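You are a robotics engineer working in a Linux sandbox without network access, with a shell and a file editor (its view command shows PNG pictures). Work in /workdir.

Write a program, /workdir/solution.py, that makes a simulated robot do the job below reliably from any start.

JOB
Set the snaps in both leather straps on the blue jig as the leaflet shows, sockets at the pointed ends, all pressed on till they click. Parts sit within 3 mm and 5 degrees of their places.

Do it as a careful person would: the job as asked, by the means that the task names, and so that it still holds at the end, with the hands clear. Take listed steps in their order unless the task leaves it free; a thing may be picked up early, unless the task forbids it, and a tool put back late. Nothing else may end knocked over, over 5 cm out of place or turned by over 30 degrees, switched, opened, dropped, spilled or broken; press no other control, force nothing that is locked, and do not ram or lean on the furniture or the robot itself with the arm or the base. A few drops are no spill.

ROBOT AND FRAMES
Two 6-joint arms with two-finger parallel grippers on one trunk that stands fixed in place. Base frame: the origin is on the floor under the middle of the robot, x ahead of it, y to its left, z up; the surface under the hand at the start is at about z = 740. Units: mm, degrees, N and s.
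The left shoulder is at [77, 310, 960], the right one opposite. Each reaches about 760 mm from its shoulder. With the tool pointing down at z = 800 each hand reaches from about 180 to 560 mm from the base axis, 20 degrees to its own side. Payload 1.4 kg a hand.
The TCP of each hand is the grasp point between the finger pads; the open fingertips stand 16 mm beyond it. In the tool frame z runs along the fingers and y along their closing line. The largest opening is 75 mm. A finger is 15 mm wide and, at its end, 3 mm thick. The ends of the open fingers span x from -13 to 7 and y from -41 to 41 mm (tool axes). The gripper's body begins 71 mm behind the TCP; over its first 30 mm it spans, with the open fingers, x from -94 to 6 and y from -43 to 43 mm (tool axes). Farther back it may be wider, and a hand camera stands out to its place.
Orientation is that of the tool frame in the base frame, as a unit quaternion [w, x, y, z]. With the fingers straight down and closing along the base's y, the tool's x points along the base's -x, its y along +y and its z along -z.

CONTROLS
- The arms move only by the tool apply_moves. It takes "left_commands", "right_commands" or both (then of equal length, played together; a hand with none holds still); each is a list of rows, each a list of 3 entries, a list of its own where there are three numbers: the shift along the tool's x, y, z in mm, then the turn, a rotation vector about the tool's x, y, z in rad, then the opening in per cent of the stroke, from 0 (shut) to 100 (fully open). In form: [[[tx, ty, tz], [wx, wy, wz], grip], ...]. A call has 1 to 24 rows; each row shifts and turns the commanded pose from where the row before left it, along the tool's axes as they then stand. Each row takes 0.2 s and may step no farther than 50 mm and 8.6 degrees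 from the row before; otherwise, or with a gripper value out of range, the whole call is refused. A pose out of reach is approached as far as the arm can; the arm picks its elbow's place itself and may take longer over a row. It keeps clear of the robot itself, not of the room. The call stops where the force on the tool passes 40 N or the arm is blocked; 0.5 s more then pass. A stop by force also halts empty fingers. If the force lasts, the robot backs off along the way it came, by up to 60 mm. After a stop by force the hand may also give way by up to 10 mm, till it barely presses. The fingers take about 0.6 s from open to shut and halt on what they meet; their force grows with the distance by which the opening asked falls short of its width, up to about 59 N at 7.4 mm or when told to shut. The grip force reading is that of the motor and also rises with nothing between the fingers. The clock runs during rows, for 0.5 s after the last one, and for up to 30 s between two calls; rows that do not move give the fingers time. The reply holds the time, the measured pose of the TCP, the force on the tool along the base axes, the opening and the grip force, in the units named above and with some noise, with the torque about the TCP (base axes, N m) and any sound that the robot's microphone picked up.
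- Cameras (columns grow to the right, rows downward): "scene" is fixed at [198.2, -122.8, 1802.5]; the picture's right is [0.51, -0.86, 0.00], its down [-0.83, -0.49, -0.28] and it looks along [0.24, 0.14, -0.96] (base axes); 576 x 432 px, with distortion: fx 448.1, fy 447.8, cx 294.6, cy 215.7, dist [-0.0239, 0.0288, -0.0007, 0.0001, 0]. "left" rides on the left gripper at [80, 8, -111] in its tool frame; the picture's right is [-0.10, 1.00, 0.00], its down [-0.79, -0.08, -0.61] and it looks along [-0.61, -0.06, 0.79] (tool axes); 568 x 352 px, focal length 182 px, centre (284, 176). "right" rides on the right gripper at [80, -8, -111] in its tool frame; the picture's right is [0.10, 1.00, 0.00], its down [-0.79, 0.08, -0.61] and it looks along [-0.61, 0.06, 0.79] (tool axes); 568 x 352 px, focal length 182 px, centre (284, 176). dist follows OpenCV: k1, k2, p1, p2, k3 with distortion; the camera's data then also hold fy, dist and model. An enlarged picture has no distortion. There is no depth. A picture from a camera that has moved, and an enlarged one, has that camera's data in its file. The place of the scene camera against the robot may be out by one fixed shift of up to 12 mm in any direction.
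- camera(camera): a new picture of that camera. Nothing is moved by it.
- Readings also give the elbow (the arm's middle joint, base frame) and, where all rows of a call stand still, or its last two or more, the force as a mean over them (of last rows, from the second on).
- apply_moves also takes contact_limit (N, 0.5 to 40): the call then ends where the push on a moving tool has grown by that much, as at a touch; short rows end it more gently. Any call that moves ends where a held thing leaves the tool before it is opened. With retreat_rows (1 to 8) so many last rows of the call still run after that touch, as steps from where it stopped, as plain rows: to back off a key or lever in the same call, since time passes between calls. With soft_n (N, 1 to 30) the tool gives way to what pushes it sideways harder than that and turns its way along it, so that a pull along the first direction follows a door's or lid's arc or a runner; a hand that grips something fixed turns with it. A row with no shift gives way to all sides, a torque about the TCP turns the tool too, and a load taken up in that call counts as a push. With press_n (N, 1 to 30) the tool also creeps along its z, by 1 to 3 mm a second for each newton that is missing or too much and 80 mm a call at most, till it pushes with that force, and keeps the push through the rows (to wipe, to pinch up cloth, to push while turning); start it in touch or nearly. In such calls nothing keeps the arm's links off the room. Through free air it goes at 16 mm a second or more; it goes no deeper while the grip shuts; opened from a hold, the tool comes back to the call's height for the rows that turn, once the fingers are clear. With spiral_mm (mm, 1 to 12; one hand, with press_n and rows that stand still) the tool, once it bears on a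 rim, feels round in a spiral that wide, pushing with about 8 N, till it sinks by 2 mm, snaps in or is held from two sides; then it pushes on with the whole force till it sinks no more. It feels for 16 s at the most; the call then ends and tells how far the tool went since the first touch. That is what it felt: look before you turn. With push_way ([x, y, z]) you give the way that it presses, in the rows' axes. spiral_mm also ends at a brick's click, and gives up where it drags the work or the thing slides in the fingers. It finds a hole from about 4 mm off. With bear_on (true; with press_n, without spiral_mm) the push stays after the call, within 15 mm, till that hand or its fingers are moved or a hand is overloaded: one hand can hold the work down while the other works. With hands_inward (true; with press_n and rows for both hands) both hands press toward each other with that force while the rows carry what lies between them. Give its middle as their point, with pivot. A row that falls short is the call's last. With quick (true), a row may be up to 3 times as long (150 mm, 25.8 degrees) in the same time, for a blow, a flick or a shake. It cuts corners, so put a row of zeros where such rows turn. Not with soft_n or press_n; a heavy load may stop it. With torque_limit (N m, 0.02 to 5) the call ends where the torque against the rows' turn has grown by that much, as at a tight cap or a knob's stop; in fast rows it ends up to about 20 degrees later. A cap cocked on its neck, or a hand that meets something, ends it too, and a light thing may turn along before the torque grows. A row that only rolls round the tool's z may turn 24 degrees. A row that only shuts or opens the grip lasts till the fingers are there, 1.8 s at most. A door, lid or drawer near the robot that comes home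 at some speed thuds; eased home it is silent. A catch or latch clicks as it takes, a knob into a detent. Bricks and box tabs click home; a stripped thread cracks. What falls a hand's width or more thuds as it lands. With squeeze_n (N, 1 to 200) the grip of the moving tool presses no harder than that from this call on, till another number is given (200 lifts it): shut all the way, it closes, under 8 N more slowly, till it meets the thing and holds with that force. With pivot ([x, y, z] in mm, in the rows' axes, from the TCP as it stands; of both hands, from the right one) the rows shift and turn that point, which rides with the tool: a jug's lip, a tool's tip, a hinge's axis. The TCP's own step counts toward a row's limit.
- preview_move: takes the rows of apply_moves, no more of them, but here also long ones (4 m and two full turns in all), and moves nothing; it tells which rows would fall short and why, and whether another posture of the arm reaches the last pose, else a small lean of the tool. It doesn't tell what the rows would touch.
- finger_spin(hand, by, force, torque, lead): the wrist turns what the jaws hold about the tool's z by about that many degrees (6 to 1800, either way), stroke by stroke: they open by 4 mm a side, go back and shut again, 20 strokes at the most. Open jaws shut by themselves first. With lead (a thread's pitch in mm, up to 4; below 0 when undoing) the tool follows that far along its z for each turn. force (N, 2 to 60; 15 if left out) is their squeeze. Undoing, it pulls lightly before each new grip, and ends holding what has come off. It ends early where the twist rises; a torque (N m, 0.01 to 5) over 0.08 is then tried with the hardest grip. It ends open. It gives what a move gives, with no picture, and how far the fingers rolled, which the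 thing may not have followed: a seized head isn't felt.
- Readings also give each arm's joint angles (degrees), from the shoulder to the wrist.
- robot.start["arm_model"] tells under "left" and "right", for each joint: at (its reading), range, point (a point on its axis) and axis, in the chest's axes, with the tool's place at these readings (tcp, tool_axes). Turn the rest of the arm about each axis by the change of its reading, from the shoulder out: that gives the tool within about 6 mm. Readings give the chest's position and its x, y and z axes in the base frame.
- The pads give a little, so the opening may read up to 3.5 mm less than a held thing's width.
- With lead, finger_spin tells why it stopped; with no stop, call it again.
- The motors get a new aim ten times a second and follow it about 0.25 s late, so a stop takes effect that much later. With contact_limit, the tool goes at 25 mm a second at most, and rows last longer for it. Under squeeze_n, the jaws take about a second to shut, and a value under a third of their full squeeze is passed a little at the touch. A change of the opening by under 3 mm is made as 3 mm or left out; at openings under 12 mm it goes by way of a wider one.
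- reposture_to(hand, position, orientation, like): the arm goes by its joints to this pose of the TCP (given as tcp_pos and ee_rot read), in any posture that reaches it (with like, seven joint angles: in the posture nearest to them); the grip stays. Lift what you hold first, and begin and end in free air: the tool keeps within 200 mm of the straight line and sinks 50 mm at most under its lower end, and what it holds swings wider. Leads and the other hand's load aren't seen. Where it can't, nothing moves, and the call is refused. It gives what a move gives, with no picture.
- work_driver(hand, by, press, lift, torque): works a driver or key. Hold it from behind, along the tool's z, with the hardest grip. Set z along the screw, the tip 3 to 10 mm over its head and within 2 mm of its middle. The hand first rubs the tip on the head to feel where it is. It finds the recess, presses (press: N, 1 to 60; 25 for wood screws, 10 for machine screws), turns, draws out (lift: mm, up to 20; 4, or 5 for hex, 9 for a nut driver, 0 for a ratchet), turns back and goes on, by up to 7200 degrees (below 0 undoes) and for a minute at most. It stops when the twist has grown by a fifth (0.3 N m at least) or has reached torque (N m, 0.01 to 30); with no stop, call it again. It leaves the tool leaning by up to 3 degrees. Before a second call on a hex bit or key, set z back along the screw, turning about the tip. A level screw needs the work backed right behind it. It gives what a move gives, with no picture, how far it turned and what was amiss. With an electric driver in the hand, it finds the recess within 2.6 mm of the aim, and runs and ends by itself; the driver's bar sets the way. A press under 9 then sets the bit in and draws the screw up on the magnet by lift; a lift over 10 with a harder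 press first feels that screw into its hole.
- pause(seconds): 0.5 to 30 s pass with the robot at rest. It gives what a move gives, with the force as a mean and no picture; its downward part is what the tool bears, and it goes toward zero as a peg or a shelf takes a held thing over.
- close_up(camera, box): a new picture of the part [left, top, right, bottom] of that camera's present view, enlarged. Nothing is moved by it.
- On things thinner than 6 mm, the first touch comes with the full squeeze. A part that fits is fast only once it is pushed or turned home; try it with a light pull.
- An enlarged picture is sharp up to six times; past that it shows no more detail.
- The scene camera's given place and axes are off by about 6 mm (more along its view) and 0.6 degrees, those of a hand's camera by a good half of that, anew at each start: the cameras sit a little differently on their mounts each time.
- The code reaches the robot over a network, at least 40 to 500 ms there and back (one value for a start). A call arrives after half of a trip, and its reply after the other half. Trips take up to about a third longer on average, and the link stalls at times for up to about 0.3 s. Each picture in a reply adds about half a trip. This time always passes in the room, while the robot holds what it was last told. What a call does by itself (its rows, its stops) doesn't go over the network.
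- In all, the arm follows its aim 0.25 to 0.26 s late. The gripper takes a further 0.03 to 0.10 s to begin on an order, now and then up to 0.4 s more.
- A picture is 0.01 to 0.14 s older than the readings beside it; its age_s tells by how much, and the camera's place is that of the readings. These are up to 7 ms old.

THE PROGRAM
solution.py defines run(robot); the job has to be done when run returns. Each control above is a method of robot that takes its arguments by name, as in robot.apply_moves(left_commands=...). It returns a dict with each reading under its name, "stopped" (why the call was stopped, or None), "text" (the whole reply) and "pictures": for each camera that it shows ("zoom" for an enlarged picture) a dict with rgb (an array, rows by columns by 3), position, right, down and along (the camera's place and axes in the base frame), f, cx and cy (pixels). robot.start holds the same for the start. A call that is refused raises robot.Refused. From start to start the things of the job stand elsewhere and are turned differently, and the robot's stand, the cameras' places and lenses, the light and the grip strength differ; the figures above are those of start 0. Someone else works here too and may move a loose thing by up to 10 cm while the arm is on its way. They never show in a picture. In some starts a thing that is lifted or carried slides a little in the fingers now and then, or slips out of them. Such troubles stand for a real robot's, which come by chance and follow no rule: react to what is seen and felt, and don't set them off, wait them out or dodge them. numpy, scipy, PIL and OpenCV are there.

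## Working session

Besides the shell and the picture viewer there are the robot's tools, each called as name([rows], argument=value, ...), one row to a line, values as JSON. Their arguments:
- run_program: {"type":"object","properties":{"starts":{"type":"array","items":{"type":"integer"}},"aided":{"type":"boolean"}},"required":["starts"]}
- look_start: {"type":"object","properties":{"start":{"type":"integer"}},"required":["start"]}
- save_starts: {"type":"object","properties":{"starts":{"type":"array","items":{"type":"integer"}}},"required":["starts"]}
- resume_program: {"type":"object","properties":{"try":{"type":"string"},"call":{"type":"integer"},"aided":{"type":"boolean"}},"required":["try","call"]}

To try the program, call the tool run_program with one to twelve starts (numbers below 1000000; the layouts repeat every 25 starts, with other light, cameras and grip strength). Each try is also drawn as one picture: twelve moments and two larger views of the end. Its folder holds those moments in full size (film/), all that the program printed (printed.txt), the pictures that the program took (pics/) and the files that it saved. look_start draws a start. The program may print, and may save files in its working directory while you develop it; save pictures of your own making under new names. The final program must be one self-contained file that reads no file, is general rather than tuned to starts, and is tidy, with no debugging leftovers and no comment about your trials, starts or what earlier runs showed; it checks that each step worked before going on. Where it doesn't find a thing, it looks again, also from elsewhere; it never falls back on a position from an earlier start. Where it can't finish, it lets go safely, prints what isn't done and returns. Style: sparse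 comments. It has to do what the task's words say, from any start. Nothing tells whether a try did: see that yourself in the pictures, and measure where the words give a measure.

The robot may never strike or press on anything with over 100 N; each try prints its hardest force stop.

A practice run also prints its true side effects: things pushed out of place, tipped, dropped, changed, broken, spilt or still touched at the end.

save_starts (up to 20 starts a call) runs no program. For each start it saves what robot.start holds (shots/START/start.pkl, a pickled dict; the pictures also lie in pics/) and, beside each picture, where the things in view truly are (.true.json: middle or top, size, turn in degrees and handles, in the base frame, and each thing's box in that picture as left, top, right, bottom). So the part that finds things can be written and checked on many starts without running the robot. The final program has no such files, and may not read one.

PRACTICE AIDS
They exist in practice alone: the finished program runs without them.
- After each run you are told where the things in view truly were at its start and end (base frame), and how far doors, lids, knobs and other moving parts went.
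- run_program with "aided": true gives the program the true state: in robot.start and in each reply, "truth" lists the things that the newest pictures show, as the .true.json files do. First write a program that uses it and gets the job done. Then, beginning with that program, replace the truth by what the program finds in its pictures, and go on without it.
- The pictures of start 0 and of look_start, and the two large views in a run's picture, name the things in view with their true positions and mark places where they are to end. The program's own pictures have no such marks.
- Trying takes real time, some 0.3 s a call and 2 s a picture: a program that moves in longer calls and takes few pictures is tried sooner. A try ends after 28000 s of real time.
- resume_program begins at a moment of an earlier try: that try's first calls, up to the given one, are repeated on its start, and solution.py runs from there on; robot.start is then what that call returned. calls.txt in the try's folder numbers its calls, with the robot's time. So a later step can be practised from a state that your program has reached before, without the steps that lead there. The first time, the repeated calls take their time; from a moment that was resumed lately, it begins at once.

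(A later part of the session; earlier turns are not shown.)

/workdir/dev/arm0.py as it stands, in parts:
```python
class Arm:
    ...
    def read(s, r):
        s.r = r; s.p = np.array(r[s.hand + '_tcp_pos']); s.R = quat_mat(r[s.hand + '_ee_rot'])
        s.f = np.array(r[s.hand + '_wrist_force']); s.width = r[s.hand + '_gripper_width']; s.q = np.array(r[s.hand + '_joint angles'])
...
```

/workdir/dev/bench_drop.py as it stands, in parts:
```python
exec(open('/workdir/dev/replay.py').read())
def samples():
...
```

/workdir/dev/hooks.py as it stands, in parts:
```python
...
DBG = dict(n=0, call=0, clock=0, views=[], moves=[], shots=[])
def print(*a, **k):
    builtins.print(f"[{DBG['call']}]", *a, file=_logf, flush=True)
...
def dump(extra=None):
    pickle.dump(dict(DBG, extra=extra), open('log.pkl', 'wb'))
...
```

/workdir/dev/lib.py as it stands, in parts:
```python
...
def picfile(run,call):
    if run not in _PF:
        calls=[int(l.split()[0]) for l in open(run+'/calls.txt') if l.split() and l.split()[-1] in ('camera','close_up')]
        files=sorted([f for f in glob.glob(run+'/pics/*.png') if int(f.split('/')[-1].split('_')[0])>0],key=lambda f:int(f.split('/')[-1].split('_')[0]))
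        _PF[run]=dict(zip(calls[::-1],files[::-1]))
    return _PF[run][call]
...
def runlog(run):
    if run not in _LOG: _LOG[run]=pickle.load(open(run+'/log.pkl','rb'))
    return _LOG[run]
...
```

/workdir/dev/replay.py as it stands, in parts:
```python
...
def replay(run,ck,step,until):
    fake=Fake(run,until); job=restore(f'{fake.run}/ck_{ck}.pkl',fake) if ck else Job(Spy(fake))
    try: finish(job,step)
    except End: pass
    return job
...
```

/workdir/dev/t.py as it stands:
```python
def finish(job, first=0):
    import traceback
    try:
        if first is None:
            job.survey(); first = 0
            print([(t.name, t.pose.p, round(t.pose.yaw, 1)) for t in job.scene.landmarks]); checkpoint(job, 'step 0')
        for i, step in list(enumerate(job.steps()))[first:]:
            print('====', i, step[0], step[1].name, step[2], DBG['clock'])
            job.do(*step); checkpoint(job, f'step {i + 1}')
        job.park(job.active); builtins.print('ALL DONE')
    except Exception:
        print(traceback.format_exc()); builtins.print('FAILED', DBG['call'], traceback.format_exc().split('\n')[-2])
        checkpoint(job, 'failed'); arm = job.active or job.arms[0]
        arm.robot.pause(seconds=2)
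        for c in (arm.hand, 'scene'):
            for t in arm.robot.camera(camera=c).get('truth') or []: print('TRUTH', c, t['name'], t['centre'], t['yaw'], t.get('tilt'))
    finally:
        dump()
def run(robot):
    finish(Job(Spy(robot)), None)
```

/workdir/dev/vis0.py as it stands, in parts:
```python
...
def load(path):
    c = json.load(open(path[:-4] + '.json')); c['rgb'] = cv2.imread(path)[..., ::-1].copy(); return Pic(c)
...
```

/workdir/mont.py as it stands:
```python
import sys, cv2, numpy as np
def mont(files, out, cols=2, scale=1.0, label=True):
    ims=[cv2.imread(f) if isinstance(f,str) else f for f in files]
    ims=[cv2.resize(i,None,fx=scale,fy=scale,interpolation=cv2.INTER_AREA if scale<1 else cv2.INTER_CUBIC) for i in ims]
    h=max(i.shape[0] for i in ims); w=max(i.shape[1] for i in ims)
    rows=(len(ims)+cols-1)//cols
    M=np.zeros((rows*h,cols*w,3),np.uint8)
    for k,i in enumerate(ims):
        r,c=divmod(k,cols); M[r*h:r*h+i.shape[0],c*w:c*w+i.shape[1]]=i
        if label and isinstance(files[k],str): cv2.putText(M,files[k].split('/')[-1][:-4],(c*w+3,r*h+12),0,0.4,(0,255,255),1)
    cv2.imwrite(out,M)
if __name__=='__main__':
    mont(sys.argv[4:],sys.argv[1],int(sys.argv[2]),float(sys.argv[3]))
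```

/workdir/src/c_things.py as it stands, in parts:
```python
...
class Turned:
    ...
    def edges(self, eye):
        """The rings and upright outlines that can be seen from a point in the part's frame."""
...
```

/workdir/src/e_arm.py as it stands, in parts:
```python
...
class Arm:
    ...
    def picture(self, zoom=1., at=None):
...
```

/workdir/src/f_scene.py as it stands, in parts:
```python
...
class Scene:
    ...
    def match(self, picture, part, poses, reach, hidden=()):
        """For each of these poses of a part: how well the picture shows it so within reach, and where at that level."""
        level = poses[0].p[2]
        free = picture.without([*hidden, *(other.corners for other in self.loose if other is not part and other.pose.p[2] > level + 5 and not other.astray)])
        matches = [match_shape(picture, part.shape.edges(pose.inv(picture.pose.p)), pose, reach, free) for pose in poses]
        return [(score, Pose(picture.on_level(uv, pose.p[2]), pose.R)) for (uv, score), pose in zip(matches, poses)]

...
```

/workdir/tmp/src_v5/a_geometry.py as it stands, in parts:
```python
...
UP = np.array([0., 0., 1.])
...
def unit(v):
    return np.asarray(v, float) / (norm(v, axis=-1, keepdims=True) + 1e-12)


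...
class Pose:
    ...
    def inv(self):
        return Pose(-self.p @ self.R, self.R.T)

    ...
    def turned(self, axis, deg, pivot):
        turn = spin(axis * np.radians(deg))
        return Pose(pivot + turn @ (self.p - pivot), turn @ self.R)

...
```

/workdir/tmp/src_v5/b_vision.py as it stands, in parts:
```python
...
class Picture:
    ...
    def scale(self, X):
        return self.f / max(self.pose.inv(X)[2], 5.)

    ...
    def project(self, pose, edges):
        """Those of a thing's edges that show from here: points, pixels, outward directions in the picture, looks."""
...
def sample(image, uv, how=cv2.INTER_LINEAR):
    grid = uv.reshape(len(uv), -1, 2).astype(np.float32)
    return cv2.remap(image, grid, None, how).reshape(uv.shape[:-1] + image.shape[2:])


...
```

```bash
cd /workdir && cat src/b_vision.py; grep CHECKPOINT runs/032_start1/log.txt | sed -n 12,16p;  grep CHECKPOINT runs/032_start12/log.txt | sed -n 12,16p
```

```text
# ---------------------------------------------------------------- pictures

class Picture:
    def __init__(self, shot, pose, screens):
        self.rgb = cv2.GaussianBlur(shot['rgb'].astype(np.float32), (0, 0), .7)
        self.f, self.centre, self.pose = shot['f'], vec(shot['cx'], shot['cy']) - .5, pose
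        self.free = np.zeros(self.rgb.shape[:2], np.uint8)
        self.free[3:-3, 3:-3] = 1
        self.free = self.without(screens)

    def pixel(self, X):
        d = self.pose.inv(X)
        return self.centre + self.f * d[..., :2] / np.maximum(d[..., 2:], 5.)

    def ray(self, uv):
        return self.pose.R @ vec(*(uv - self.centre) / self.f, 1)

    def on_level(self, uv, z):
        ray = self.ray(uv)
        return self.pose.p + ray * (z - self.pose.p[2]) / ray[2]

    @cached_property
    def slant(self):
        """Direction of the edges at each pixel, as a doubled angle; faint ones count less."""
        gv, gu = np.gradient(np.log(self.rgb + 25), axis=(0, 1))
        power = cv2.dilate(np.sum(gu ** 2 + gv ** 2, 2), np.ones((3, 3))) + .003
        return np.dstack([np.sum(gu ** 2 - gv ** 2, 2), np.sum(2 * gu * gv, 2)]) / power[..., None]

    def scale(self, X):
        return self.f / max(self.pose.inv(X)[2], 5.)

    def without(self, screens):
        """Mask of what is left in view behind convex bodies, each given by its corners."""
        free = self.free.copy()
        for corners in screens:
            depth = self.pose.inv(corners)[:, 2] - 10
            ahead = depth > 0
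            cuts = [a + (b - a) * s / (s - t) for a, s in zip(corners[ahead], depth[ahead]) for b, t in zip(corners[~ahead], depth[~ahead])]
            if ahead.any():
                outline = cv2.convexHull(np.round(self.pixel(np.vstack([corners[ahead], *cuts]))).astype(np.int32))
                cv2.fillConvexPoly(free, outline, 0)
                cv2.polylines(free, [outline], True, 0, 3)
        return free

    def project(self, pose, edges):
        """Those of a thing's edges that show from here: points, pixels, outward directions in the picture, looks."""
        X, face = pose(edges[:, :3]), edges[:, 13]
        uv = self.pixel(X)
        along, out, down = (self.pixel(X + way @ pose.R.T) - uv for way in (.2 * edges[:, 3:6], .2 * edges[:, 6:9], -np.outer(face, UP)))
        across = unit(along[:, ::-1] * [-1, 1])
        across *= np.sign(np.sum(across * out, 1))[:, None]
        width = np.sum(down * across, 1) * np.sign(face)
        shows = (edges[:, 14] < width) & (width <= edges[:, 15])
        return X[shows], uv[shows], across[shows], edges[shows, 9:13]


def sample(image, uv, how=cv2.INTER_LINEAR):
    grid = uv.reshape(len(uv), -1, 2).astype(np.float32)
    return cv2.remap(image, grid, None, how).reshape(uv.shape[:-1] + image.shape[2:])


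def edge_rows(X, along, out, step=(0, 0, 0), thread=False, face=0., over=-np.inf, under=np.inf):
    """Points of an edge or a thread, with direction, outward normal and the step in colour across it.

    An upright face may reach down from the edge (or up, if negative); the edge counts while that face looks over and under so many pixels wide.
    """
    return np.column_stack([np.broadcast_to(c, (len(X), n)) for c, n in
                            ((X, 3), (along, 3), (out, 3), (step, 3), (thread, 1), (face, 1), (over, 1), (under, 1))])


def moved(edges, pose):
    return np.c_[pose(edges[:, :3]), edges[:, 3:6] @ pose.R.T, edges[:, 6:9] @ pose.R.T, edges[:, 9:]]


def circle(centre, radius, count=32, **options):
    out = np.array([heading(a) for a in (np.arange(count) + .5) * 360 / count])
    return edge_rows(centre + radius * out, np.cross(UP, out), out, **options)


def segment(a, b, **options):
    count = int(norm(b - a) / 4) + 1
    X = a + np.outer((np.arange(count) + .5) / count, b - a)
    return edge_rows(X, unit(b - a), np.cross(unit(b - a), UP), **options)


def polygon(outline, z, **options):
    return np.vstack([segment(vec(*a, z), vec(*b, z), **options) for a, b in zip(outline, np.roll(outline, -1, 0))])


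def rectangle(x0, x1, y0, y1):
    return np.array([[x0, y0], [x1, y0], [x1, y1], [x0, y1]], float)


def solid(outline, low, high):
    return np.array([[*p, z] for p in outline for z in (low, high)])


def peaks(profile):
    """For the inner samples of each row: whether it is a peak, and where between the samples that lies."""
    before, here, after = profile[:, :-2], profile[:, 1:-1], profile[:, 2:]
    return (here >= after) & (here > before), np.clip((before - after) / (2 * (before - 2 * here + after) - 1e-9), -1, 1)


def nearest_edges(picture, uv, across, looks, reach):
    """How far across each expected edge the picture shows one, and how clearly: told by colour, placed by brightness."""
    k = np.arange(-reach - 2.5, reach + 2.6, .5)
    line = uv[:, None] + k[:, None] * across[:, None]
    colour = sum(sample(picture.rgb, line + j * across[:, None, ::-1] * [-1, 1]) for j in (-1, 0, 1)) / 3
    level, step, thread = np.log(colour + 25), looks[:, :3], looks[:, 3:] > 0
    change = np.where(thread[..., None], level[:, 3:-3] - (level[:, :-6] + level[:, 6:]) / 2, level[:, 4:-2] - level[:, 2:-4])
    slope = np.where(step.any(1)[:, None], np.einsum('ijk,ik->ij', change, step), norm(change, axis=2) / 1.7)
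    rows, k, strength = np.arange(len(uv)), k[4:-4], slope[:, 1:-1]
    merit = peaks(slope)[0] * (np.minimum(strength, .07) + .1 * strength) * np.exp(-.5 * (k / reach) ** 2)
    best = merit.argmax(1)
    clear = np.clip(strength[rows, best] / .045, 0, 1) * (merit[rows, best] > 0)
    rise = colour[:, 4:-2] ** 1.5 - colour[:, 2:-4] ** 1.5
    light, sense = rise @ [.45, .9, .15], np.sign(step.sum(1))[:, None]
    sharp = np.where(thread, slope, np.where(sense, sense * light, np.hypot(light, rise[..., 0] - rise[..., 2])))
    peak, finer = peaks(sharp)
    near = peak * sharp[:, 1:-1] * np.maximum(1 - ((k - k[best, None]) / 2) ** 2, 0)
    best = near.argmax(1)
    return k[best] + .5 * finer[rows, best], clear * (near[rows, best] > 0)


# Share is the part of the edges that agree among those that fix the least certain direction; bulk is that among all.
Fit = namedtuple('Fit', 'pose doubt share bulk')


def fit_edges(picture, edges, expected, doubt, screens=(), start=None, slack=0.):
    """The pose that lays a thing's edges on the picture's."""
    free, prior, pose = picture.without(screens), np.linalg.inv(doubt), start or expected
    grain = max(1., (picture.f / 180) ** .5)
    reach = None
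    for _ in range(12):
        X, uv, across, looks = picture.project(pose, edges)
        local = picture.pose.inv(X)
        keep = (sample(free, uv, cv2.INTER_NEAREST) > 0) & (local[:, 2] > 40)
        if keep.sum() < 15:
            return Fit(expected, doubt, 0., 0.)
        X, uv, across, looks, local = X[keep], uv[keep], across[keep], looks[keep], local[keep]
        m = np.c_[across, -np.sum(across * local[:, :2], 1) / local[:, 2]] * picture.f / local[:, 2:] @ picture.pose.R.T
        J = np.c_[m, np.cross(X - pose.p, m)]
        if reach is None:
            spread = slack * picture.scale(pose.p) or 2.5 * np.sqrt(np.sum(J @ doubt * J, 1).mean())
            reach = np.clip(spread, 3 * grain, 12 * grain)
        gap, clear = nearest_edges(picture, uv, across, looks, reach)
        back, shift, weight = pose.twist_to(expected), np.zeros(6), 4 / grain ** 2 / (1 + len(X) / 60)
        for width in (reach, reach / 2, reach / 4):
            w = weight * clear / (1 + ((gap - J @ shift) / width) ** 2)
            known = J.T * w @ J + prior
            shift = np.linalg.solve(known, J.T @ (w * gap) + prior @ back)
        pose, moved = pose.nudged(shift), abs(J @ shift).mean()
        if reach <= 2 * grain and moved < .1:
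            break
        reach = max(2 * grain, reach * (.85 if moved > reach / 6 else .55))
    agree = (abs(gap - J @ shift) < .8 * grain) & (clear > .4)
    ways = unit(np.c_[J[:, :2], (J[:, 5] - np.cross(X.mean(0) - pose.p, m)[:, 2]) / 60])
    share = np.linalg.eigvals(np.linalg.solve(ways.T @ ways + np.eye(3), ways[agree].T @ ways[agree] + np.eye(3) / 2)).real.min()
    return Fit(pose, np.linalg.inv(known), share, agree.mean())


def match_shape(picture, edges, pose, reach, free=None):
    """Where in the picture, within reach mm, a small thing's edges fit best, and how well."""
    free = picture.free if free is None else free
    _, uv, across, _ = picture.project(pose, edges)
    keep = sample(free, uv, cv2.INTER_NEAREST) > 0
    if keep.sum() < max(25, len(uv) / 4):
        return picture.pixel(pose.p), 0.
    uv, across = uv[keep], across[keep]
    span = int(reach * picture.scale(pose.p)) + 2
    low = np.floor(uv.min(0)).astype(int) - 2
    size = np.ceil(uv.max(0)).astype(int) + 3 - low
    window = np.stack(np.meshgrid(*(np.arange(a - span, a + n + span) for a, n in zip(low, size))), -1)
    slant = sample(picture.slant, window, cv2.INTER_NEAREST) * sample(free, window, cv2.INTER_NEAREST)[..., None]
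    pattern, corner = np.zeros((size[1], size[0], 2), np.float32), np.floor(uv).astype(int)
    for d in ((0, 0), (0, 1), (1, 0), (1, 1)):
        share = np.prod(1 - abs(corner + d - uv), 1)[:, None]
        np.add.at(pattern, tuple((corner + d - low).T[::-1]),
                  share * np.c_[across[:, 0] ** 2 - across[:, 1] ** 2, 2 * across.prod(1)])
    score = cv2.matchTemplate(slant.astype(np.float32), pattern, cv2.TM_CCORR) / len(uv)
    score = cv2.GaussianBlur(score, (0, 0), .6)
    v, u = np.add(np.unravel_index(score[1:-1, 1:-1].argmax(), np.subtract(score.shape, 2)), 1)
    finer = [np.clip((a - c) / (2 * (a - 2 * b + c) - 1e-9), -1, 1) for a, b, c in (score[v, u - 1:u + 2], score[v - 1:v + 2, u])]
    return picture.pixel(pose.p) + [u - span, v - span] + finer, score[v, u]


def colour_classes(rgb, seen):
    """Masks of the job's colours in a view from above, with the table taken as grey."""
    level = np.log(rgb + 8)
    tint = level[..., ::2] - level[..., 1:2]
    dull = seen & (norm(tint, axis=2) < .17)
    r, b = np.moveaxis(tint - (np.median(tint[dull], 0) if dull.any() else 0), 2, 0)
    light = np.where(seen, level.mean(2), 0)
    neutral, tan = np.hypot(r, b) < .16, r > .13 - .56 * b
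    dark = cv2.morphologyEx(light, cv2.MORPH_CLOSE, np.ones((17, 17))) - light > .33
    classes = dict(blue=(b - r > .37) & (b > .13), red=(r > .2) & (b > -.13), wood=(b < -.22) & ~tan,
                   brown=tan & (b < -.15) & (r > .25), black=neutral & dark, table=neutral & ~dark)
    return {name: (mask & seen).astype(np.float32) for name, mask in classes.items()}


def sweep(picture, shape, level, around, radius, screens=()):
    """Places of a flat thing's colours within radius of a point, best first."""
    cell, half = 3, 52
    ticks = np.arange(-radius // cell - half, radius // cell + half + 1) * cell
    grid = np.dstack([*np.meshgrid(around[0] + ticks, around[1] + ticks), np.full((len(ticks),) * 2, level)])
    uv = picture.pixel(grid)
    seen = (sample(picture.without(screens), uv, cv2.INTER_NEAREST) > 0) & (picture.pose.inv(grid)[..., 2] > 40)
    classes = colour_classes(sample(picture.rgb, uv), seen)
    scores, yaws = [], range(0, 360, 6)
    for yaw in yaws:
        score = 0
        for name, outline, inside, beside in shape.paint:
            body = np.zeros((2 * half + 1,) * 2, np.float32)
            cv2.fillPoly(body, [np.round(outline @ about(2, yaw)[:2, :2].T / cell + half).astype(np.int32)], 1)
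            pattern = inside * body + beside * (cv2.dilate(body, np.ones((9, 9))) - body)
            score = score + cv2.matchTemplate(classes[name], pattern, cv2.TM_CCORR)
        scores.append(score * cell ** 2 / cv2.contourArea(shape.outline.astype(np.float32)))
    places = grid[half:-half, half:-half]
    best, turn = np.max(scores, 0) * (places[..., 0] < shape.farthest), np.argmax(scores, 0)
    while best.max() > .2:
        at = np.unravel_index(best.argmax(), best.shape)
        yield flat(places[at], yaws[turn[at]])
        best[norm(places - places[at], axis=2) < 110] = 0


def dark_tip(picture, X):
    """Middle of the topmost 7 square mm of the dark finger that ends near X."""
    scale = picture.scale(X)
    low = np.maximum(picture.pixel(X) - 10 * scale, 0).astype(int)
    patch = picture.rgb[low[1]:low[1] + int(24 * scale), low[0]:low[0] + int(20 * scale)].mean(2).astype(np.uint8)
    dark = cv2.threshold(patch, 0, 1, cv2.THRESH_BINARY_INV | cv2.THRESH_OTSU)[1]
    labels = cv2.connectedComponents(dark)[1]
    v, u = np.nonzero(labels == np.bincount(labels.ravel(), dark.ravel()).argmax())
    return low + np.c_[u, v][:int(7 * scale ** 2)].mean(0)
[568] CHECKPOINT step 11 1099.2
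[602] CHECKPOINT step 12 1161.8
[644] CHECKPOINT step 13 1244.4
[794] CHECKPOINT step 14 1546.5
[832] CHECKPOINT step 15 1616.2
[508] CHECKPOINT step 11 786.9
[559] CHECKPOINT step 12 868.8
[638] CHECKPOINT step 13 988.5
[748] CHECKPOINT step 14 1165.8
[785] CHECKPOINT step 15 1216.2
```

```bash
cd /workdir && cat > tmp/tilt.py <<'E'
import sys; exec(open('/workdir/dev/replay.py').read())
P=builtins.print
_m=Scene.measure
def measure(self,picture,part,depth,tilt=0.):
    if DBG['call'] in WANT and part.base in self.arms:
        turns=range(-50,51,10)
        poses=[part.pose.turned(part.base.pose.R[:,1],deg,part.pose(.6*part.shape.height*UP)) for deg in turns]
        ms=self.match(picture,part,poses,6)
        P(DBG['call'],part.name)
        for d,pose,(s,q) in zip(turns,poses,ms):
            e=part.shape.edges(pose.inv(picture.pose.p)); uv=picture.project(pose,e)[1]; k=sample(picture.free,uv,0)>0
            cells=len({tuple(x) for x in (uv[k]/picture.scale(pose.p)/.7).round().astype(int)})
            view=np.degrees(np.arccos(unit(picture.pose.p-pose.p)@pose.R[:,2]))
            P('  %4d view %3.0f score %.3f n %d seen %d cells %d slide %.1f  s*sqrt %.2f'%(d,view,s,len(uv),k.sum(),cells,norm(q.p-pose.p),s*np.sqrt(cells)))
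    return _m(self,picture,part,depth,tilt)
Scene.measure=measure
WANT=(704,708,); replay('032_start1',644,13,709)
WANT=(666,672,717); replay('032_start12',638,13,720)
E
python3 tmp/tilt.py
```

```text
704 brass stud
   -50 view   8 score 0.115 n 233 seen 139 cells 115 slide 0.8  s*sqrt 1.23
   -40 view  17 score 0.116 n 236 seen 144 cells 126 slide 1.2  s*sqrt 1.30
   -30 view  27 score 0.128 n 240 seen 148 cells 134 slide 1.2  s*sqrt 1.48
   -20 view  37 score 0.188 n 234 seen 140 cells 129 slide 0.3  s*sqrt 2.13
   -10 view  46 score 0.184 n 225 seen 137 cells 125 slide 1.6  s*sqrt 2.06
     0 view  56 score 0.259 n 222 seen 137 cells 125 slide 0.1  s*sqrt 2.89
    10 view  66 score 0.182 n 222 seen 136 cells 121 slide 0.1  s*sqrt 2.01
    20 view  76 score 0.121 n 218 seen 132 cells 112 slide 2.4  s*sqrt 1.29
    30 view  86 score 0.165 n 216 seen 118 cells 73 slide 5.2  s*sqrt 1.41
    40 view  96 score 0.097 n 158 seen 78 cells 61 slide 9.9  s*sqrt 0.76
    50 view 106 score 0.127 n 181 seen 107 cells 88 slide 0.5  s*sqrt 1.19
708 brass stud
   -50 view   8 score 0.140 n 234 seen 138 cells 124 slide 5.2  s*sqrt 1.56
   -40 view  18 score 0.137 n 236 seen 144 cells 123 slide 4.5  s*sqrt 1.52
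   -30 view  27 score 0.155 n 240 seen 149 cells 134 slide 4.0  s*sqrt 1.80
   -20 view  37 score 0.121 n 235 seen 144 cells 124 slide 4.8  s*sqrt 1.35
   -10 view  47 score 0.127 n 224 seen 138 cells 125 slide 7.4  s*sqrt 1.42
     0 view  57 score 0.187 n 222 seen 138 cells 125 slide 0.6  s*sqrt 2.09
    10 view  66 score 0.205 n 221 seen 137 cells 120 slide 0.7  s*sqrt 2.24
    20 view  76 score 0.160 n 218 seen 133 cells 112 slide 1.5  s*sqrt 1.70
    30 view  86 score 0.249 n 216 seen 120 cells 75 slide 4.0  s*sqrt 2.16
    40 view  96 score 0.154 n 158 seen 77 cells 60 slide 5.0  s*sqrt 1.19
    50 view 106 score 0.169 n 181 seen 107 cells 89 slide 2.1  s*sqrt 1.60
666 brass stud
   -50 view   7 score 0.118 n 229 seen 143 cells 115 slide 3.2  s*sqrt 1.26
   -40 view  16 score 0.104 n 235 seen 154 cells 131 slide 2.3  s*sqrt 1.19
   -30 view  25 score 0.130 n 241 seen 160 cells 145 slide 2.2  s*sqrt 1.57
   -20 view  35 score 0.142 n 238 seen 157 cells 134 slide 1.7  s*sqrt 1.64
   -10 view  44 score 0.118 n 226 seen 146 cells 133 slide 8.3  s*sqrt 1.36
     0 view  54 score 0.131 n 222 seen 147 cells 132 slide 1.4  s*sqrt 1.50
    10 view  64 score 0.176 n 219 seen 148 cells 129 slide 0.4  s*sqrt 2.00
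    20 view  74 score 0.193 n 218 seen 151 cells 128 slide 0.2  s*sqrt 2.19
    30 view  84 score 0.186 n 213 seen 142 cells 97 slide 7.0  s*sqrt 1.83
    40 view  94 score 0.135 n 155 seen 96 cells 73 slide 4.6  s*sqrt 1.15
    50 view 104 score 0.162 n 183 seen 111 cells 89 slide 1.6  s*sqrt 1.53
672 brass stud
   -50 view  26 score 0.177 n 241 seen 163 cells 146 slide 1.7  s*sqrt 2.14
   -40 view  36 score 0.163 n 235 seen 157 cells 134 slide 3.7  s*sqrt 1.88
   -30 view  46 score 0.155 n 227 seen 147 cells 133 slide 2.7  s*sqrt 1.78
   -20 view  55 score 0.157 n 222 seen 149 cells 135 slide 4.0  s*sqrt 1.83
   -10 view  65 score 0.166 n 221 seen 150 cells 132 slide 1.6  s*sqrt 1.91
     0 view  75 score 0.175 n 218 seen 152 cells 123 slide 0.6  s*sqrt 1.94
    10 view  85 score 0.206 n 213 seen 145 cells 97 slide 14.0  s*sqrt 2.03
    20 view  95 score 0.159 n 155 seen 96 cells 74 slide 18.2  s*sqrt 1.37
    30 view 105 score 0.160 n 183 seen 111 cells 87 slide 0.7  s*sqrt 1.50
    40 view 115 score 0.187 n 170 seen 106 cells 86 slide 3.9  s*sqrt 1.73
    50 view 125 score 0.214 n 152 seen 101 cells 82 slide 5.9  s*sqrt 1.94
717 brass stud
   -50 view  11 score 0.208 n 233 seen 108 cells 96 slide 5.8  s*sqrt 2.04
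   -40 view   3 score 0.207 n 244 seen 118 cells 93 slide 4.3  s*sqrt 2.00
   -30 view   9 score 0.205 n 232 seen 118 cells 102 slide 3.5  s*sqrt 2.07
   -20 view  18 score 0.231 n 235 seen 123 cells 109 slide 3.1  s*sqrt 2.41
   -10 view  28 score 0.200 n 241 seen 127 cells 112 slide 3.4  s*sqrt 2.11
     0 view  38 score 0.206 n 233 seen 111 cells 102 slide 1.2  s*sqrt 2.08
    10 view  47 score 0.204 n 223 seen 101 cells 98 slide 0.1  s*sqrt 2.02
    20 view  57 score 0.225 n 222 seen 97 cells 91 slide 0.5  s*sqrt 2.15
    30 view  67 score 0.191 n 219 seen 91 cells 85 slide 1.2  s*sqrt 1.76
    40 view  77 score 0.118 n 217 seen 86 cells 78 slide 1.5  s*sqrt 1.04
    50 view  87 score 0.201 n 211 seen 83 cells 52 slide 7.4  s*sqrt 1.45
```

```bash
cd /workdir && cp -r src tmp/src_v6 && cat > tmp/tilt.py <<'E'
import sys; exec(open('/workdir/dev/replay.py').read())
P=builtins.print
_m=Scene.measure; OUT=[]
def measure(self,picture,part,depth,tilt=0.):
    if part.base in self.arms:
        turns=np.arange(-50,51,5); pivot=part.pose(.6*part.shape.height*UP)
        poses=[part.pose.turned(part.base.pose.R[:,1],deg,pivot) for deg in turns]
        rec=[]
        for reach in (2,8):
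            for d,pose,(s,q) in zip(turns,poses,self.match(picture,part,poses,reach)):
                view=np.degrees(np.arccos(unit(picture.pose.p-pose.p)@pose.R[:,2]))
                rec.append((reach,d,view,s,norm(np.cross(q.p-pose.p,unit(pose.p-picture.pose.p)))))
        OUT.append((RUN,DBG['call'],part.shape.name,np.array(rec)))
    return _m(self,picture,part,depth,tilt)
Scene.measure=measure
for RUN in sys.argv[2:]:
    DBG['call']=0
    replay(RUN,0,None,10**5)
pickle.dump(OUT,open(sys.argv[1],'wb'))
E
time (python3 tmp/tilt.py /workdir/tmp/t1.pkl 032_start1 032_start12 & python3 tmp/tilt.py /workdir/tmp/t2.pkl 032_start19 032_start13; wait)
```

```text
ALL DONE
ALL DONE
ALL DONE
ALL DONE
real	1m23.804s
user	2m23.448s
sys	0m1.927s
```

```bash
cd /workdir && cat > tmp/tilt2.py <<'E'
import pickle,numpy as np
O=pickle.load(open('tmp/t1.pkl','rb'))+pickle.load(open('tmp/t2.pkl','rb'))
print(len(O))
for run,c,name,r in O:
    reach,d,view,s,sl=r.T
    old=np.argmax(s*np.where(d==0,1,.9)*(reach==8)*(d%10==0))
    m=s*np.where(d==0,1,.9-abs(d)/400)*(1-sl/35)*np.where(abs(view-90)<9,.8,1)
    new=np.argmax(m)
    if d[old] or d[new] or sl[new]>1 or sl[old]>1: print(run,c,name,'old %d %.2f slide %.1f'%(d[old],s[old],sl[old]),' new %d %.2f slide %.1f'%(d[new],s[new],sl[new]),'zero %.2f'%s[(d==0)&(reach==2)][0])
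for name in('cap','socket','stud'):
    z=[(r[(r[:,1]==0)&(r[:,0]==2),3][0], r[(abs(r[:,1])>=20),3].max()) for _,_,n,r in O if n==name]
    print(name,np.percentile([a for a,b in z],[0,5,50,100]).round(2),np.percentile([b/a for a,b in z],[0,50,90,97]).round(2))
E
python3 tmp/tilt2.py
```

```text
259
032_start1 708 stud old 30 0.25 slide 2.2  new 0 0.19 slide 0.4 zero 0.19
032_start1 714 stud old 0 0.23 slide 4.4  new 35 0.24 slide 3.5 zero 0.19
032_start12 480 socket old 10 0.26 slide 0.1  new 15 0.28 slide 0.1 zero 0.19
032_start12 666 stud old 20 0.19 slide 0.1  new 15 0.22 slide 0.1 zero 0.13
032_start12 672 stud old 50 0.21 slide 1.4  new -5 0.21 slide 0.2 zero 0.18
032_start12 717 stud old -20 0.23 slide 2.3  new 15 0.26 slide 0.3 zero 0.21
032_start12 723 stud old 20 0.27 slide 2.7  new 20 0.27 slide 2.7 zero 0.13
032_start13 547 socket old 40 0.39 slide 6.8  new 0 0.34 slide 0.0 zero 0.34
cap [0.27 0.29 0.37 0.48] [0.41 0.6  0.73 0.77]
socket [0.19 0.32 0.37 0.42] [0.37 0.65 0.8  0.98]
stud [0.13 0.19 0.31 0.41] [0.45 0.61 0.79 1.33]
```

```bash
cd /workdir && sed -n 1,75p runs/032_start11/log.txt | cut -c1-170 | sed -n 14,60p; echo; grep -B14 -m1 "not where it was" runs/032_start1/log.txt | cut -c1-190; echo; grep -B12 -A3 -m1 "does not get to its place" runs/032_start13/log.txt | cut -c1-190
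```

```text
[39]    settle (1.4, 1.4, 1) 4 [ 0.12 -0.16 -0.72] room 53
[40]    reg l board track True 0.97/1.00 [-0.71 -0.07  0.23 -0.07  0.18 -0.13]
[40]    settle (1.4, 1.4, 1) 0 [ 0.02 -0.08 -0.83] room 53
[40]  at [ 0.17 -0.04 -0.75]
[41]  shut 0.0
[42] SETBACK the brass cap does not sit in the fingers
[45]    reg l board seek True 0.99/1.00 [ 0.7  -0.03 -0.48  0.04 -0.26  0.09]
[46]  glimpse [462.16 217.41 768.5 ]
[47]  identify 0.38 [467.11 217.25 757.21] 38 0.39
[49]    reg l board seek True 0.97/1.00 [-0.84  1.38 -0.07  0.24 -0.03  0.39]
[50]  identify 0.36 [466.95 216.46 757.21] 38 0.34
[50]  lies [309.26 -71.2    4.86] 37.67646772513547
[50] across left [np.float64(11.589336859399538), 0, 1] 37.67646772513547
[50] pick brass cap left 0.0
[52]    reg l board seek True 0.99/1.00 [ 1.85 -0.63 -0.29 -0.   -0.07 -0.25]
[54]    settle 2.5 1 [-1.06  0.92  1.12] room 33
[54]    settle 2.5 0 [-1.06  0.92  1.12] room 33
[55]    measure brass cap [-1.1  -1.26  0.68] tilt -0.1 score 0.44 bulk 0.91
[58]    settle [1.8 1.8 1.8] 2 [ 0.8   0.45 -0.99] room 35
[60]    settle (1.4, 1.4, 1) 1 [-0.51  0.4  -0.36] room 36
[61]    settle (1.4, 1.4, 1) 0 [-0.17 -0.06 -0.38] room 36
[61]  at [ 0.07 -0.03 -0.38]
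[62]  shut 18.3
[63]  held [-0.04  0.05 14.43]
[64] landing [250. 150. 740.] 45 -36 3.872297363132816 2.1468577289609816
[67]    reg l board seek True 0.87/1.00 [ 1.71 -1.26  2.55  0.12 -0.12  0.17]
[68]    settle 3 1 [-2.59  0.38 -0.08] room 26
[68]    settle 3 0 [-2.59  0.38 -0.08] room 26
[69]  on table [-4.69 -1.15  6.47]
[74]    reg l board seek True 0.97/0.99 [-0.03  1.31 -0.84  0.45 -0.02  0.17]
[75]  glimpse [245.05 151.37 748.49]
[76]  identify 0.43 [248.   149.02 740.  ] 0 0.38
[78]    reg l board seek True 0.97/1.00 [-0.14 -0.96  1.4   0.24  0.11 -0.21]
[79]  identify 0.43 [248.01 148.17 740.  ] 0 0.38
[79]  lies [297.02 156.09 -12.33] 0.0
[79] pick brass cap right 10.000000000000012
[82]    reg r board seek True 0.97/1.00 [-3.57 -3.78 -1.78 -0.71  0.32 -0.17]
[85]    settle 2.5 2 [-0.42 -0.4  -1.65] room 18
[85]    settle 2.5 0 [-0.42 -0.4  -1.65] room 18
[86]    measure brass cap [-1.24 -0.87  4.85] tilt -0.4 score 0.36 bulk 0.89
[87]    settle 1.5 1 [-0.94 -0.95 -0.84] room 19
[88]  table 1.398211373341951 744.7819214077288
[92]    settle [1.8 1.8 1.8] 2 [-0.14 -1.4   0.17] room 18
[93]    settle (1.4, 1.4, 1) 0 [-0.11 -1.69  0.25] room 18
[93]  at [-0.08 -1.4   0.3 ]
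[94]  shut 3.2
[95]  held [ 1.26  0.22 24.8 ]

[458]    settle 1.5 1 [-0.7   0.17  0.56] room 26
[459]    reg r black strap track True 0.96/1.00 [ 0.09  0.71 -0.25 -0.01 -0.02  0.04]
[459]    settle 1.5 0 [-1.39  0.5  -0.05] room 26
[459] pinch at [-1.35  0.44 -0.02] [0.13 0.17 0.18]
[461] pinched 2.8
[465]    reg r jig seek True 0.86/0.91 [-2.75 -1.55 -0.54 -0.5  -0.78 -0.31]
[468]    settle 4 3 [-0.57 -1.16 -2.57] room 30
[469] on table [3.94 2.05 2.4 ]
[475]    reg l jig seek True 0.82/0.90 [-0.07 -0.99  0.74 -0.07 -0.37  0.13]
[475]  retrieve (np.float64(0.7370019358020223), np.float64(0.8867924528301887), array([254.11, 155.05, 743.06, 395.37,  60.47, 742.75]), np.float64(0.7802229141653739))
[475] plan right 52.0 4 [19.26 -0.   13.05] None
[479]    reg r black strap seek True 0.98/1.00 [ 1.28  2.66 -2.63 -0.3  -0.73 -0.41]
[481]    settle 3 2 [-0.45 -0.64 -0.38] room 15
[482]    reg r black strap track False 0.01/0.04 [0. 0. 0. 0. 0. 0.]
[482] SETBACK the black strap is not where it was

[402]    settle 1.5 1 [ 0.01 -0.54  1.38] room 21
[403]    reg r black strap track True 0.94/0.96 [ 0.19 -0.07 -0.06 -0.02 -0.02 -0.05]
[403]    settle 1.5 0 [-1.14 -0.72  0.45] room 21
[403] pinch at [-1.17 -0.58  0.46] [-0.32 -0.05 -0.42]
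[405] pinched 2.8
[409]    reg r board seek True 0.95/0.99 [ 1.86 -3.04  0.73 -0.33  0.27 -0.07]
[410]    settle 4 1 [-0.41 -0.93 -2.9 ] room 22
[411] on table [0.68 2.08 2.05]
[417]    reg l board seek True 0.92/0.96 [ 0.03 -0.22  2.25 -0.07 -0.11  0.2 ]
[417]  retrieve (np.float64(0.5087424349345444), np.float64(0.8403361344537815), array([351.69, 222.46, 747.78, 207.33, 312.19, 744.82]), np.float64(4.867680757760762))
[417] plan left 52.0 0 [10.42  0.   12.96] None
[419]    reg l black strap seek True 0.40/0.65 0.77/0.90 0.23/0.63 0.77/0.90 [-43.88  29.99   1.31   0.14  -0.02 179.95]
[419] SETBACK the left hand does not get to its place
[419] plan left 52.0 0 [-16.87   0.    13.3 ] None
[421]    reg l black strap seek True 0.59/0.81 0.59/0.81 0.31/0.71 [ 1.21  0.86 -1.02  0.04  0.03  0.16]
[421]    reg l board aside True 0.95/0.98 [ 0.44 -0.26  0.24  0.08 -0.32  0.01]
```

```bash
cd /workdir && cat dev/show.py | head -20; ls runs/032_start11/dbg | head -5; ls runs/032_start1/dbg | grep "^04[78]"; ls runs/032_start13/dbg | grep "^041"; grep "plan" runs/032_start13/log.txt; python3 - <<'E'
exec(open('/workdir/dev/lib.py').read())
ims=[cv2.imread(f) for f in (glob.glob('runs/032_start1/dbg/0482*')[0],glob.glob('runs/032_start13/dbg/0417*')[0])]
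a=np.hstack(ims)
b=np.hstack([cv2.resize(cv2.imread(picfile('runs/032_start1',479)),ims[0].shape[1::-1]),cv2.resize(cv2.imread(picfile('runs/032_start13',419)),ims[0].shape[1::-1])])
cv2.imwrite('tmp/a.png',np.vstack([a,b]))
for run,cs in (('032_start1',(475,479,482)),('032_start13',(409,417,419)),('032_start11',(28,31,32,40,45))):
  for c in cs:
    r=runlog('runs/'+run)['replies'][c]
    print(run,c,r[0],[(t['name'],t['centre'],t['yaw'],t.get('tilt')) for t in r[2].get('truth') or [] if ('black' in t['name'] if run!='032_start11' else 'cap' in t['name'] and abs(t['centre'][0]-465)<25)])
E
```

```text
import sys; sys.path.insert(0,'/workdir/dev')
exec(open('/workdir/dev/lib.py').read())
run='runs/'+sys.argv[1]; cols=int(sys.argv[2]); sc=float(sys.argv[3]); ims=[]
for c in sys.argv[4:]:
    im=cv2.imread(picfile(run,int(c))); im=(255*(im/255.)**.8).astype(np.uint8); cv2.putText(im,c,(3,14),0,.5,(0,255,255)); ims.append(im)
mont(ims,'tmp/a.png',cols,sc)
0035_00_cap.jpg
0047_01_ident.jpg
0050_02_ident.jpg
0055_03_cap.jpg
0076_04_ident.jpg
0475_85_retrieve.jpg
0482_86_FAILblack.jpg
0417_68_retrieve.jpg
[338] plan right 24.0 -45 [ -0.   -12.78   7.42] (array([ 480. , -245. ,  743.5]), np.float64(-120.00000000000001))
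[361] plan right 52.0 0 [11.87  0.   13.3 ] None
[391] plan right 24.0 -40 [ 89.74 -13.76   7.68] (array([320. , 245. , 743.5]), np.float64(-45.000000000000014))
[417] plan left 52.0 0 [10.42  0.   12.96] None
[419] plan left 52.0 0 [-16.87   0.    13.3 ] None
032_start1 475 camera [('black leather strap', [326.0, 113.0, 742.0], -34.0, 0)]
032_start1 479 camera [('black leather strap', [326.0, 113.0, 742.0], -34.0, 0)]
032_start1 482 camera [('black leather strap', [330.0, 17.0, 742.0], -32.0, 0)]
032_start13 409 camera [('black leather strap', [310.0, 245.0, 811.0], -35.0, 41)]
032_start13 417 camera [('black leather strap', [309.0, 253.0, 742.0], -31.0, 0)]
032_start13 419 camera [('black leather strap', [309.0, 253.0, 742.0], -31.0, 0)]
032_start11 28 apply_moves [('brass snap cap', [445.0, 310.0, 767.0], -69.0, 0), ('brass snap cap', [462.0, 264.0, 767.0], -69.0, 0), ('brass snap cap', [480.0, 217.0, 767.0], -69.0, 0)]
032_start11 31 close_up [('brass snap cap', [445.0, 310.0, 767.0], -69.0, 0), ('brass snap cap', [462.0, 264.0, 767.0], -69.0, 0), ('brass snap cap', [480.0, 217.0, 767.0], -69.0, 0)]
032_start11 32 apply_moves [('brass snap cap', [445.0, 310.0, 767.0], -69.0, 0), ('brass snap cap', [462.0, 264.0, 767.0], -69.0, 0), ('brass snap cap', [480.0, 217.0, 767.0], -69.0, 0)]
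032_start11 40 camera [('brass snap cap', [445.0, 310.0, 767.0], -69.0, 0), ('brass snap cap', [462.0, 264.0, 767.0], -69.0, 0), ('brass snap cap', [480.0, 217.0, 767.0], -69.0, 0)]
032_start11 45 camera [('brass snap cap', [445.0, 310.0, 767.0], -69.0, 0), ('brass snap cap', [462.0, 264.0, 767.0], -69.0, 0), ('brass snap cap', [464.0, 214.0, 762.0], -69.0, 38)]
```

View /workdir/tmp/a.png

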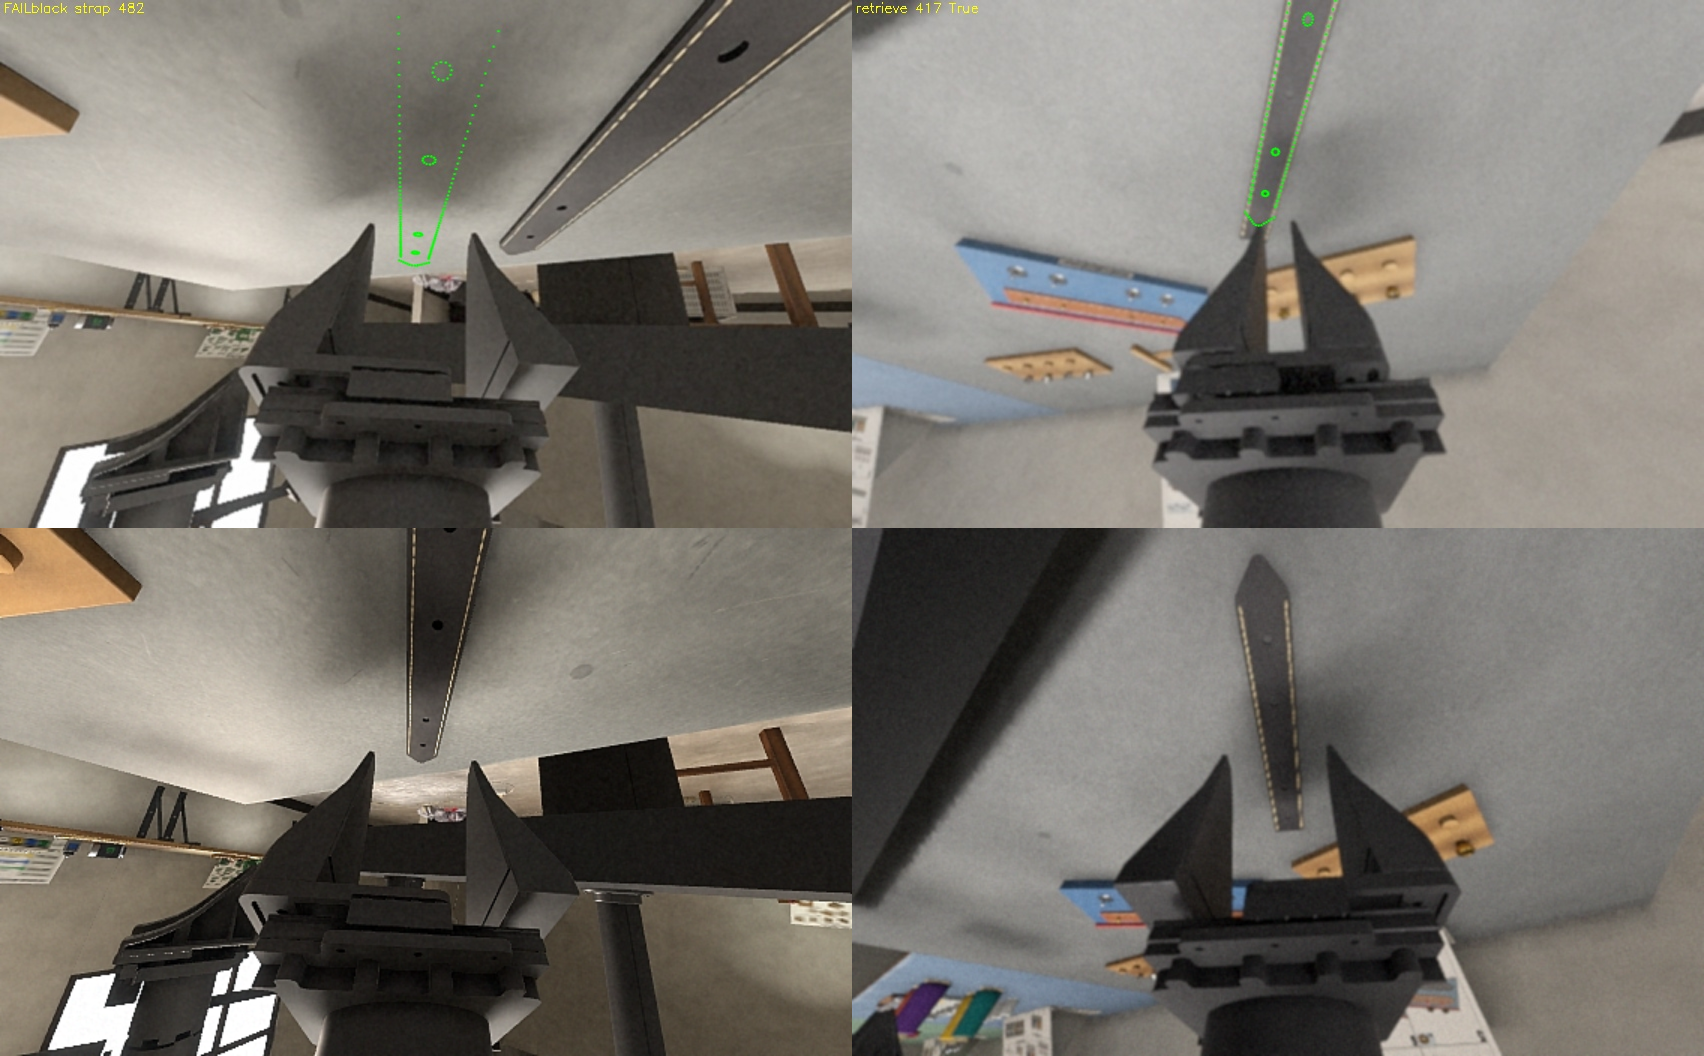

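```bash
cd /workdir && sed -n 3,18p runs/032_start11/log.txt | cut -c1-250; python3 - <<'E'
exec(open('/workdir/dev/lib.py').read())
r='runs/032_start11'
a=cv2.imread(picfile(r,35)); b=cv2.resize(cv2.imread(picfile(r,40))[100:230,190:400],a.shape[1::-1],interpolation=cv2.INTER_CUBIC)
cv2.imwrite('tmp/a.png',np.hstack([a,b]))
E
grep -h "^\[[0-9]*\] \[('" runs/02[5-9]_*/log.txt runs/03*/log.txt | python3 -c "
import sys,re
print(sorted((round(float(m[0])),round(float(m[1]))) for m in (re.findall(r'strap.*?float64\((-?[\d.]+)\)',l) for l in sys.stdin) if len(m)==2))"
```

```text
[23]    reg l board seek True 0.99/1.00 [ 2.15  0.05  1.45 -0.24 -0.24  0.24]
[27]    reg r jig seek True 0.97/1.00 [-0.27 -4.77 -3.86 -0.36  0.35  0.14]
[27] [('jig', array([477.7 , -11.88, 755.98]), np.float64(104.4)), ('board', array([477.12, 299.09, 752.01]), np.float64(-69.2)), ('board', array([ 569.64, -318.66,  751.86]), np.float64(-69.1)), ('brown strap', array([613.27, -19.93, 757.47]), np.fl
[27] CHECKPOINT step 0 36.3
[27] ==== 0 brass cap (-85, 24, -3.6) 36.3
[27] pick brass cap left 29.999999999999993
[30]    reg l board seek True 0.98/1.00 [-0.25  1.28 -0.2  -0.05  0.41 -0.09]
[33]    settle 2.5 2 [ 0.63 -0.72  1.7 ] room 54
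[34]    reg l board track True 0.98/1.00 [-0.57 -0.2   0.27 -0.12  0.3  -0.1 ]
[34]    settle 2.5 0 [ 0.72 -0.36  1.89] room 54
[35]    measure brass cap [0.31 0.4  0.14] tilt -0.1 score 0.36 bulk 0.86
[39]    settle (1.4, 1.4, 1) 4 [ 0.12 -0.16 -0.72] room 53
[40]    reg l board track True 0.97/1.00 [-0.71 -0.07  0.23 -0.07  0.18 -0.13]
[40]    settle (1.4, 1.4, 1) 0 [ 0.02 -0.08 -0.83] room 53
[40]  at [ 0.17 -0.04 -0.75]
[41]  shut 0.0
[(-98, -98), (-96, -96), (-96, -96), (-94, -94), (-94, -94), (-93, -93), (-92, -92), (-91, -91), (-90, -91), (-90, -91), (-90, -90), (-90, -90), (-90, -90), (-90, -90), (-90, -90), (-90, -90), (-89, -89), (-88, -89), (-88, -88), (-88, -88), (-86, -86), (-85, -85), (-81, -81)]
```

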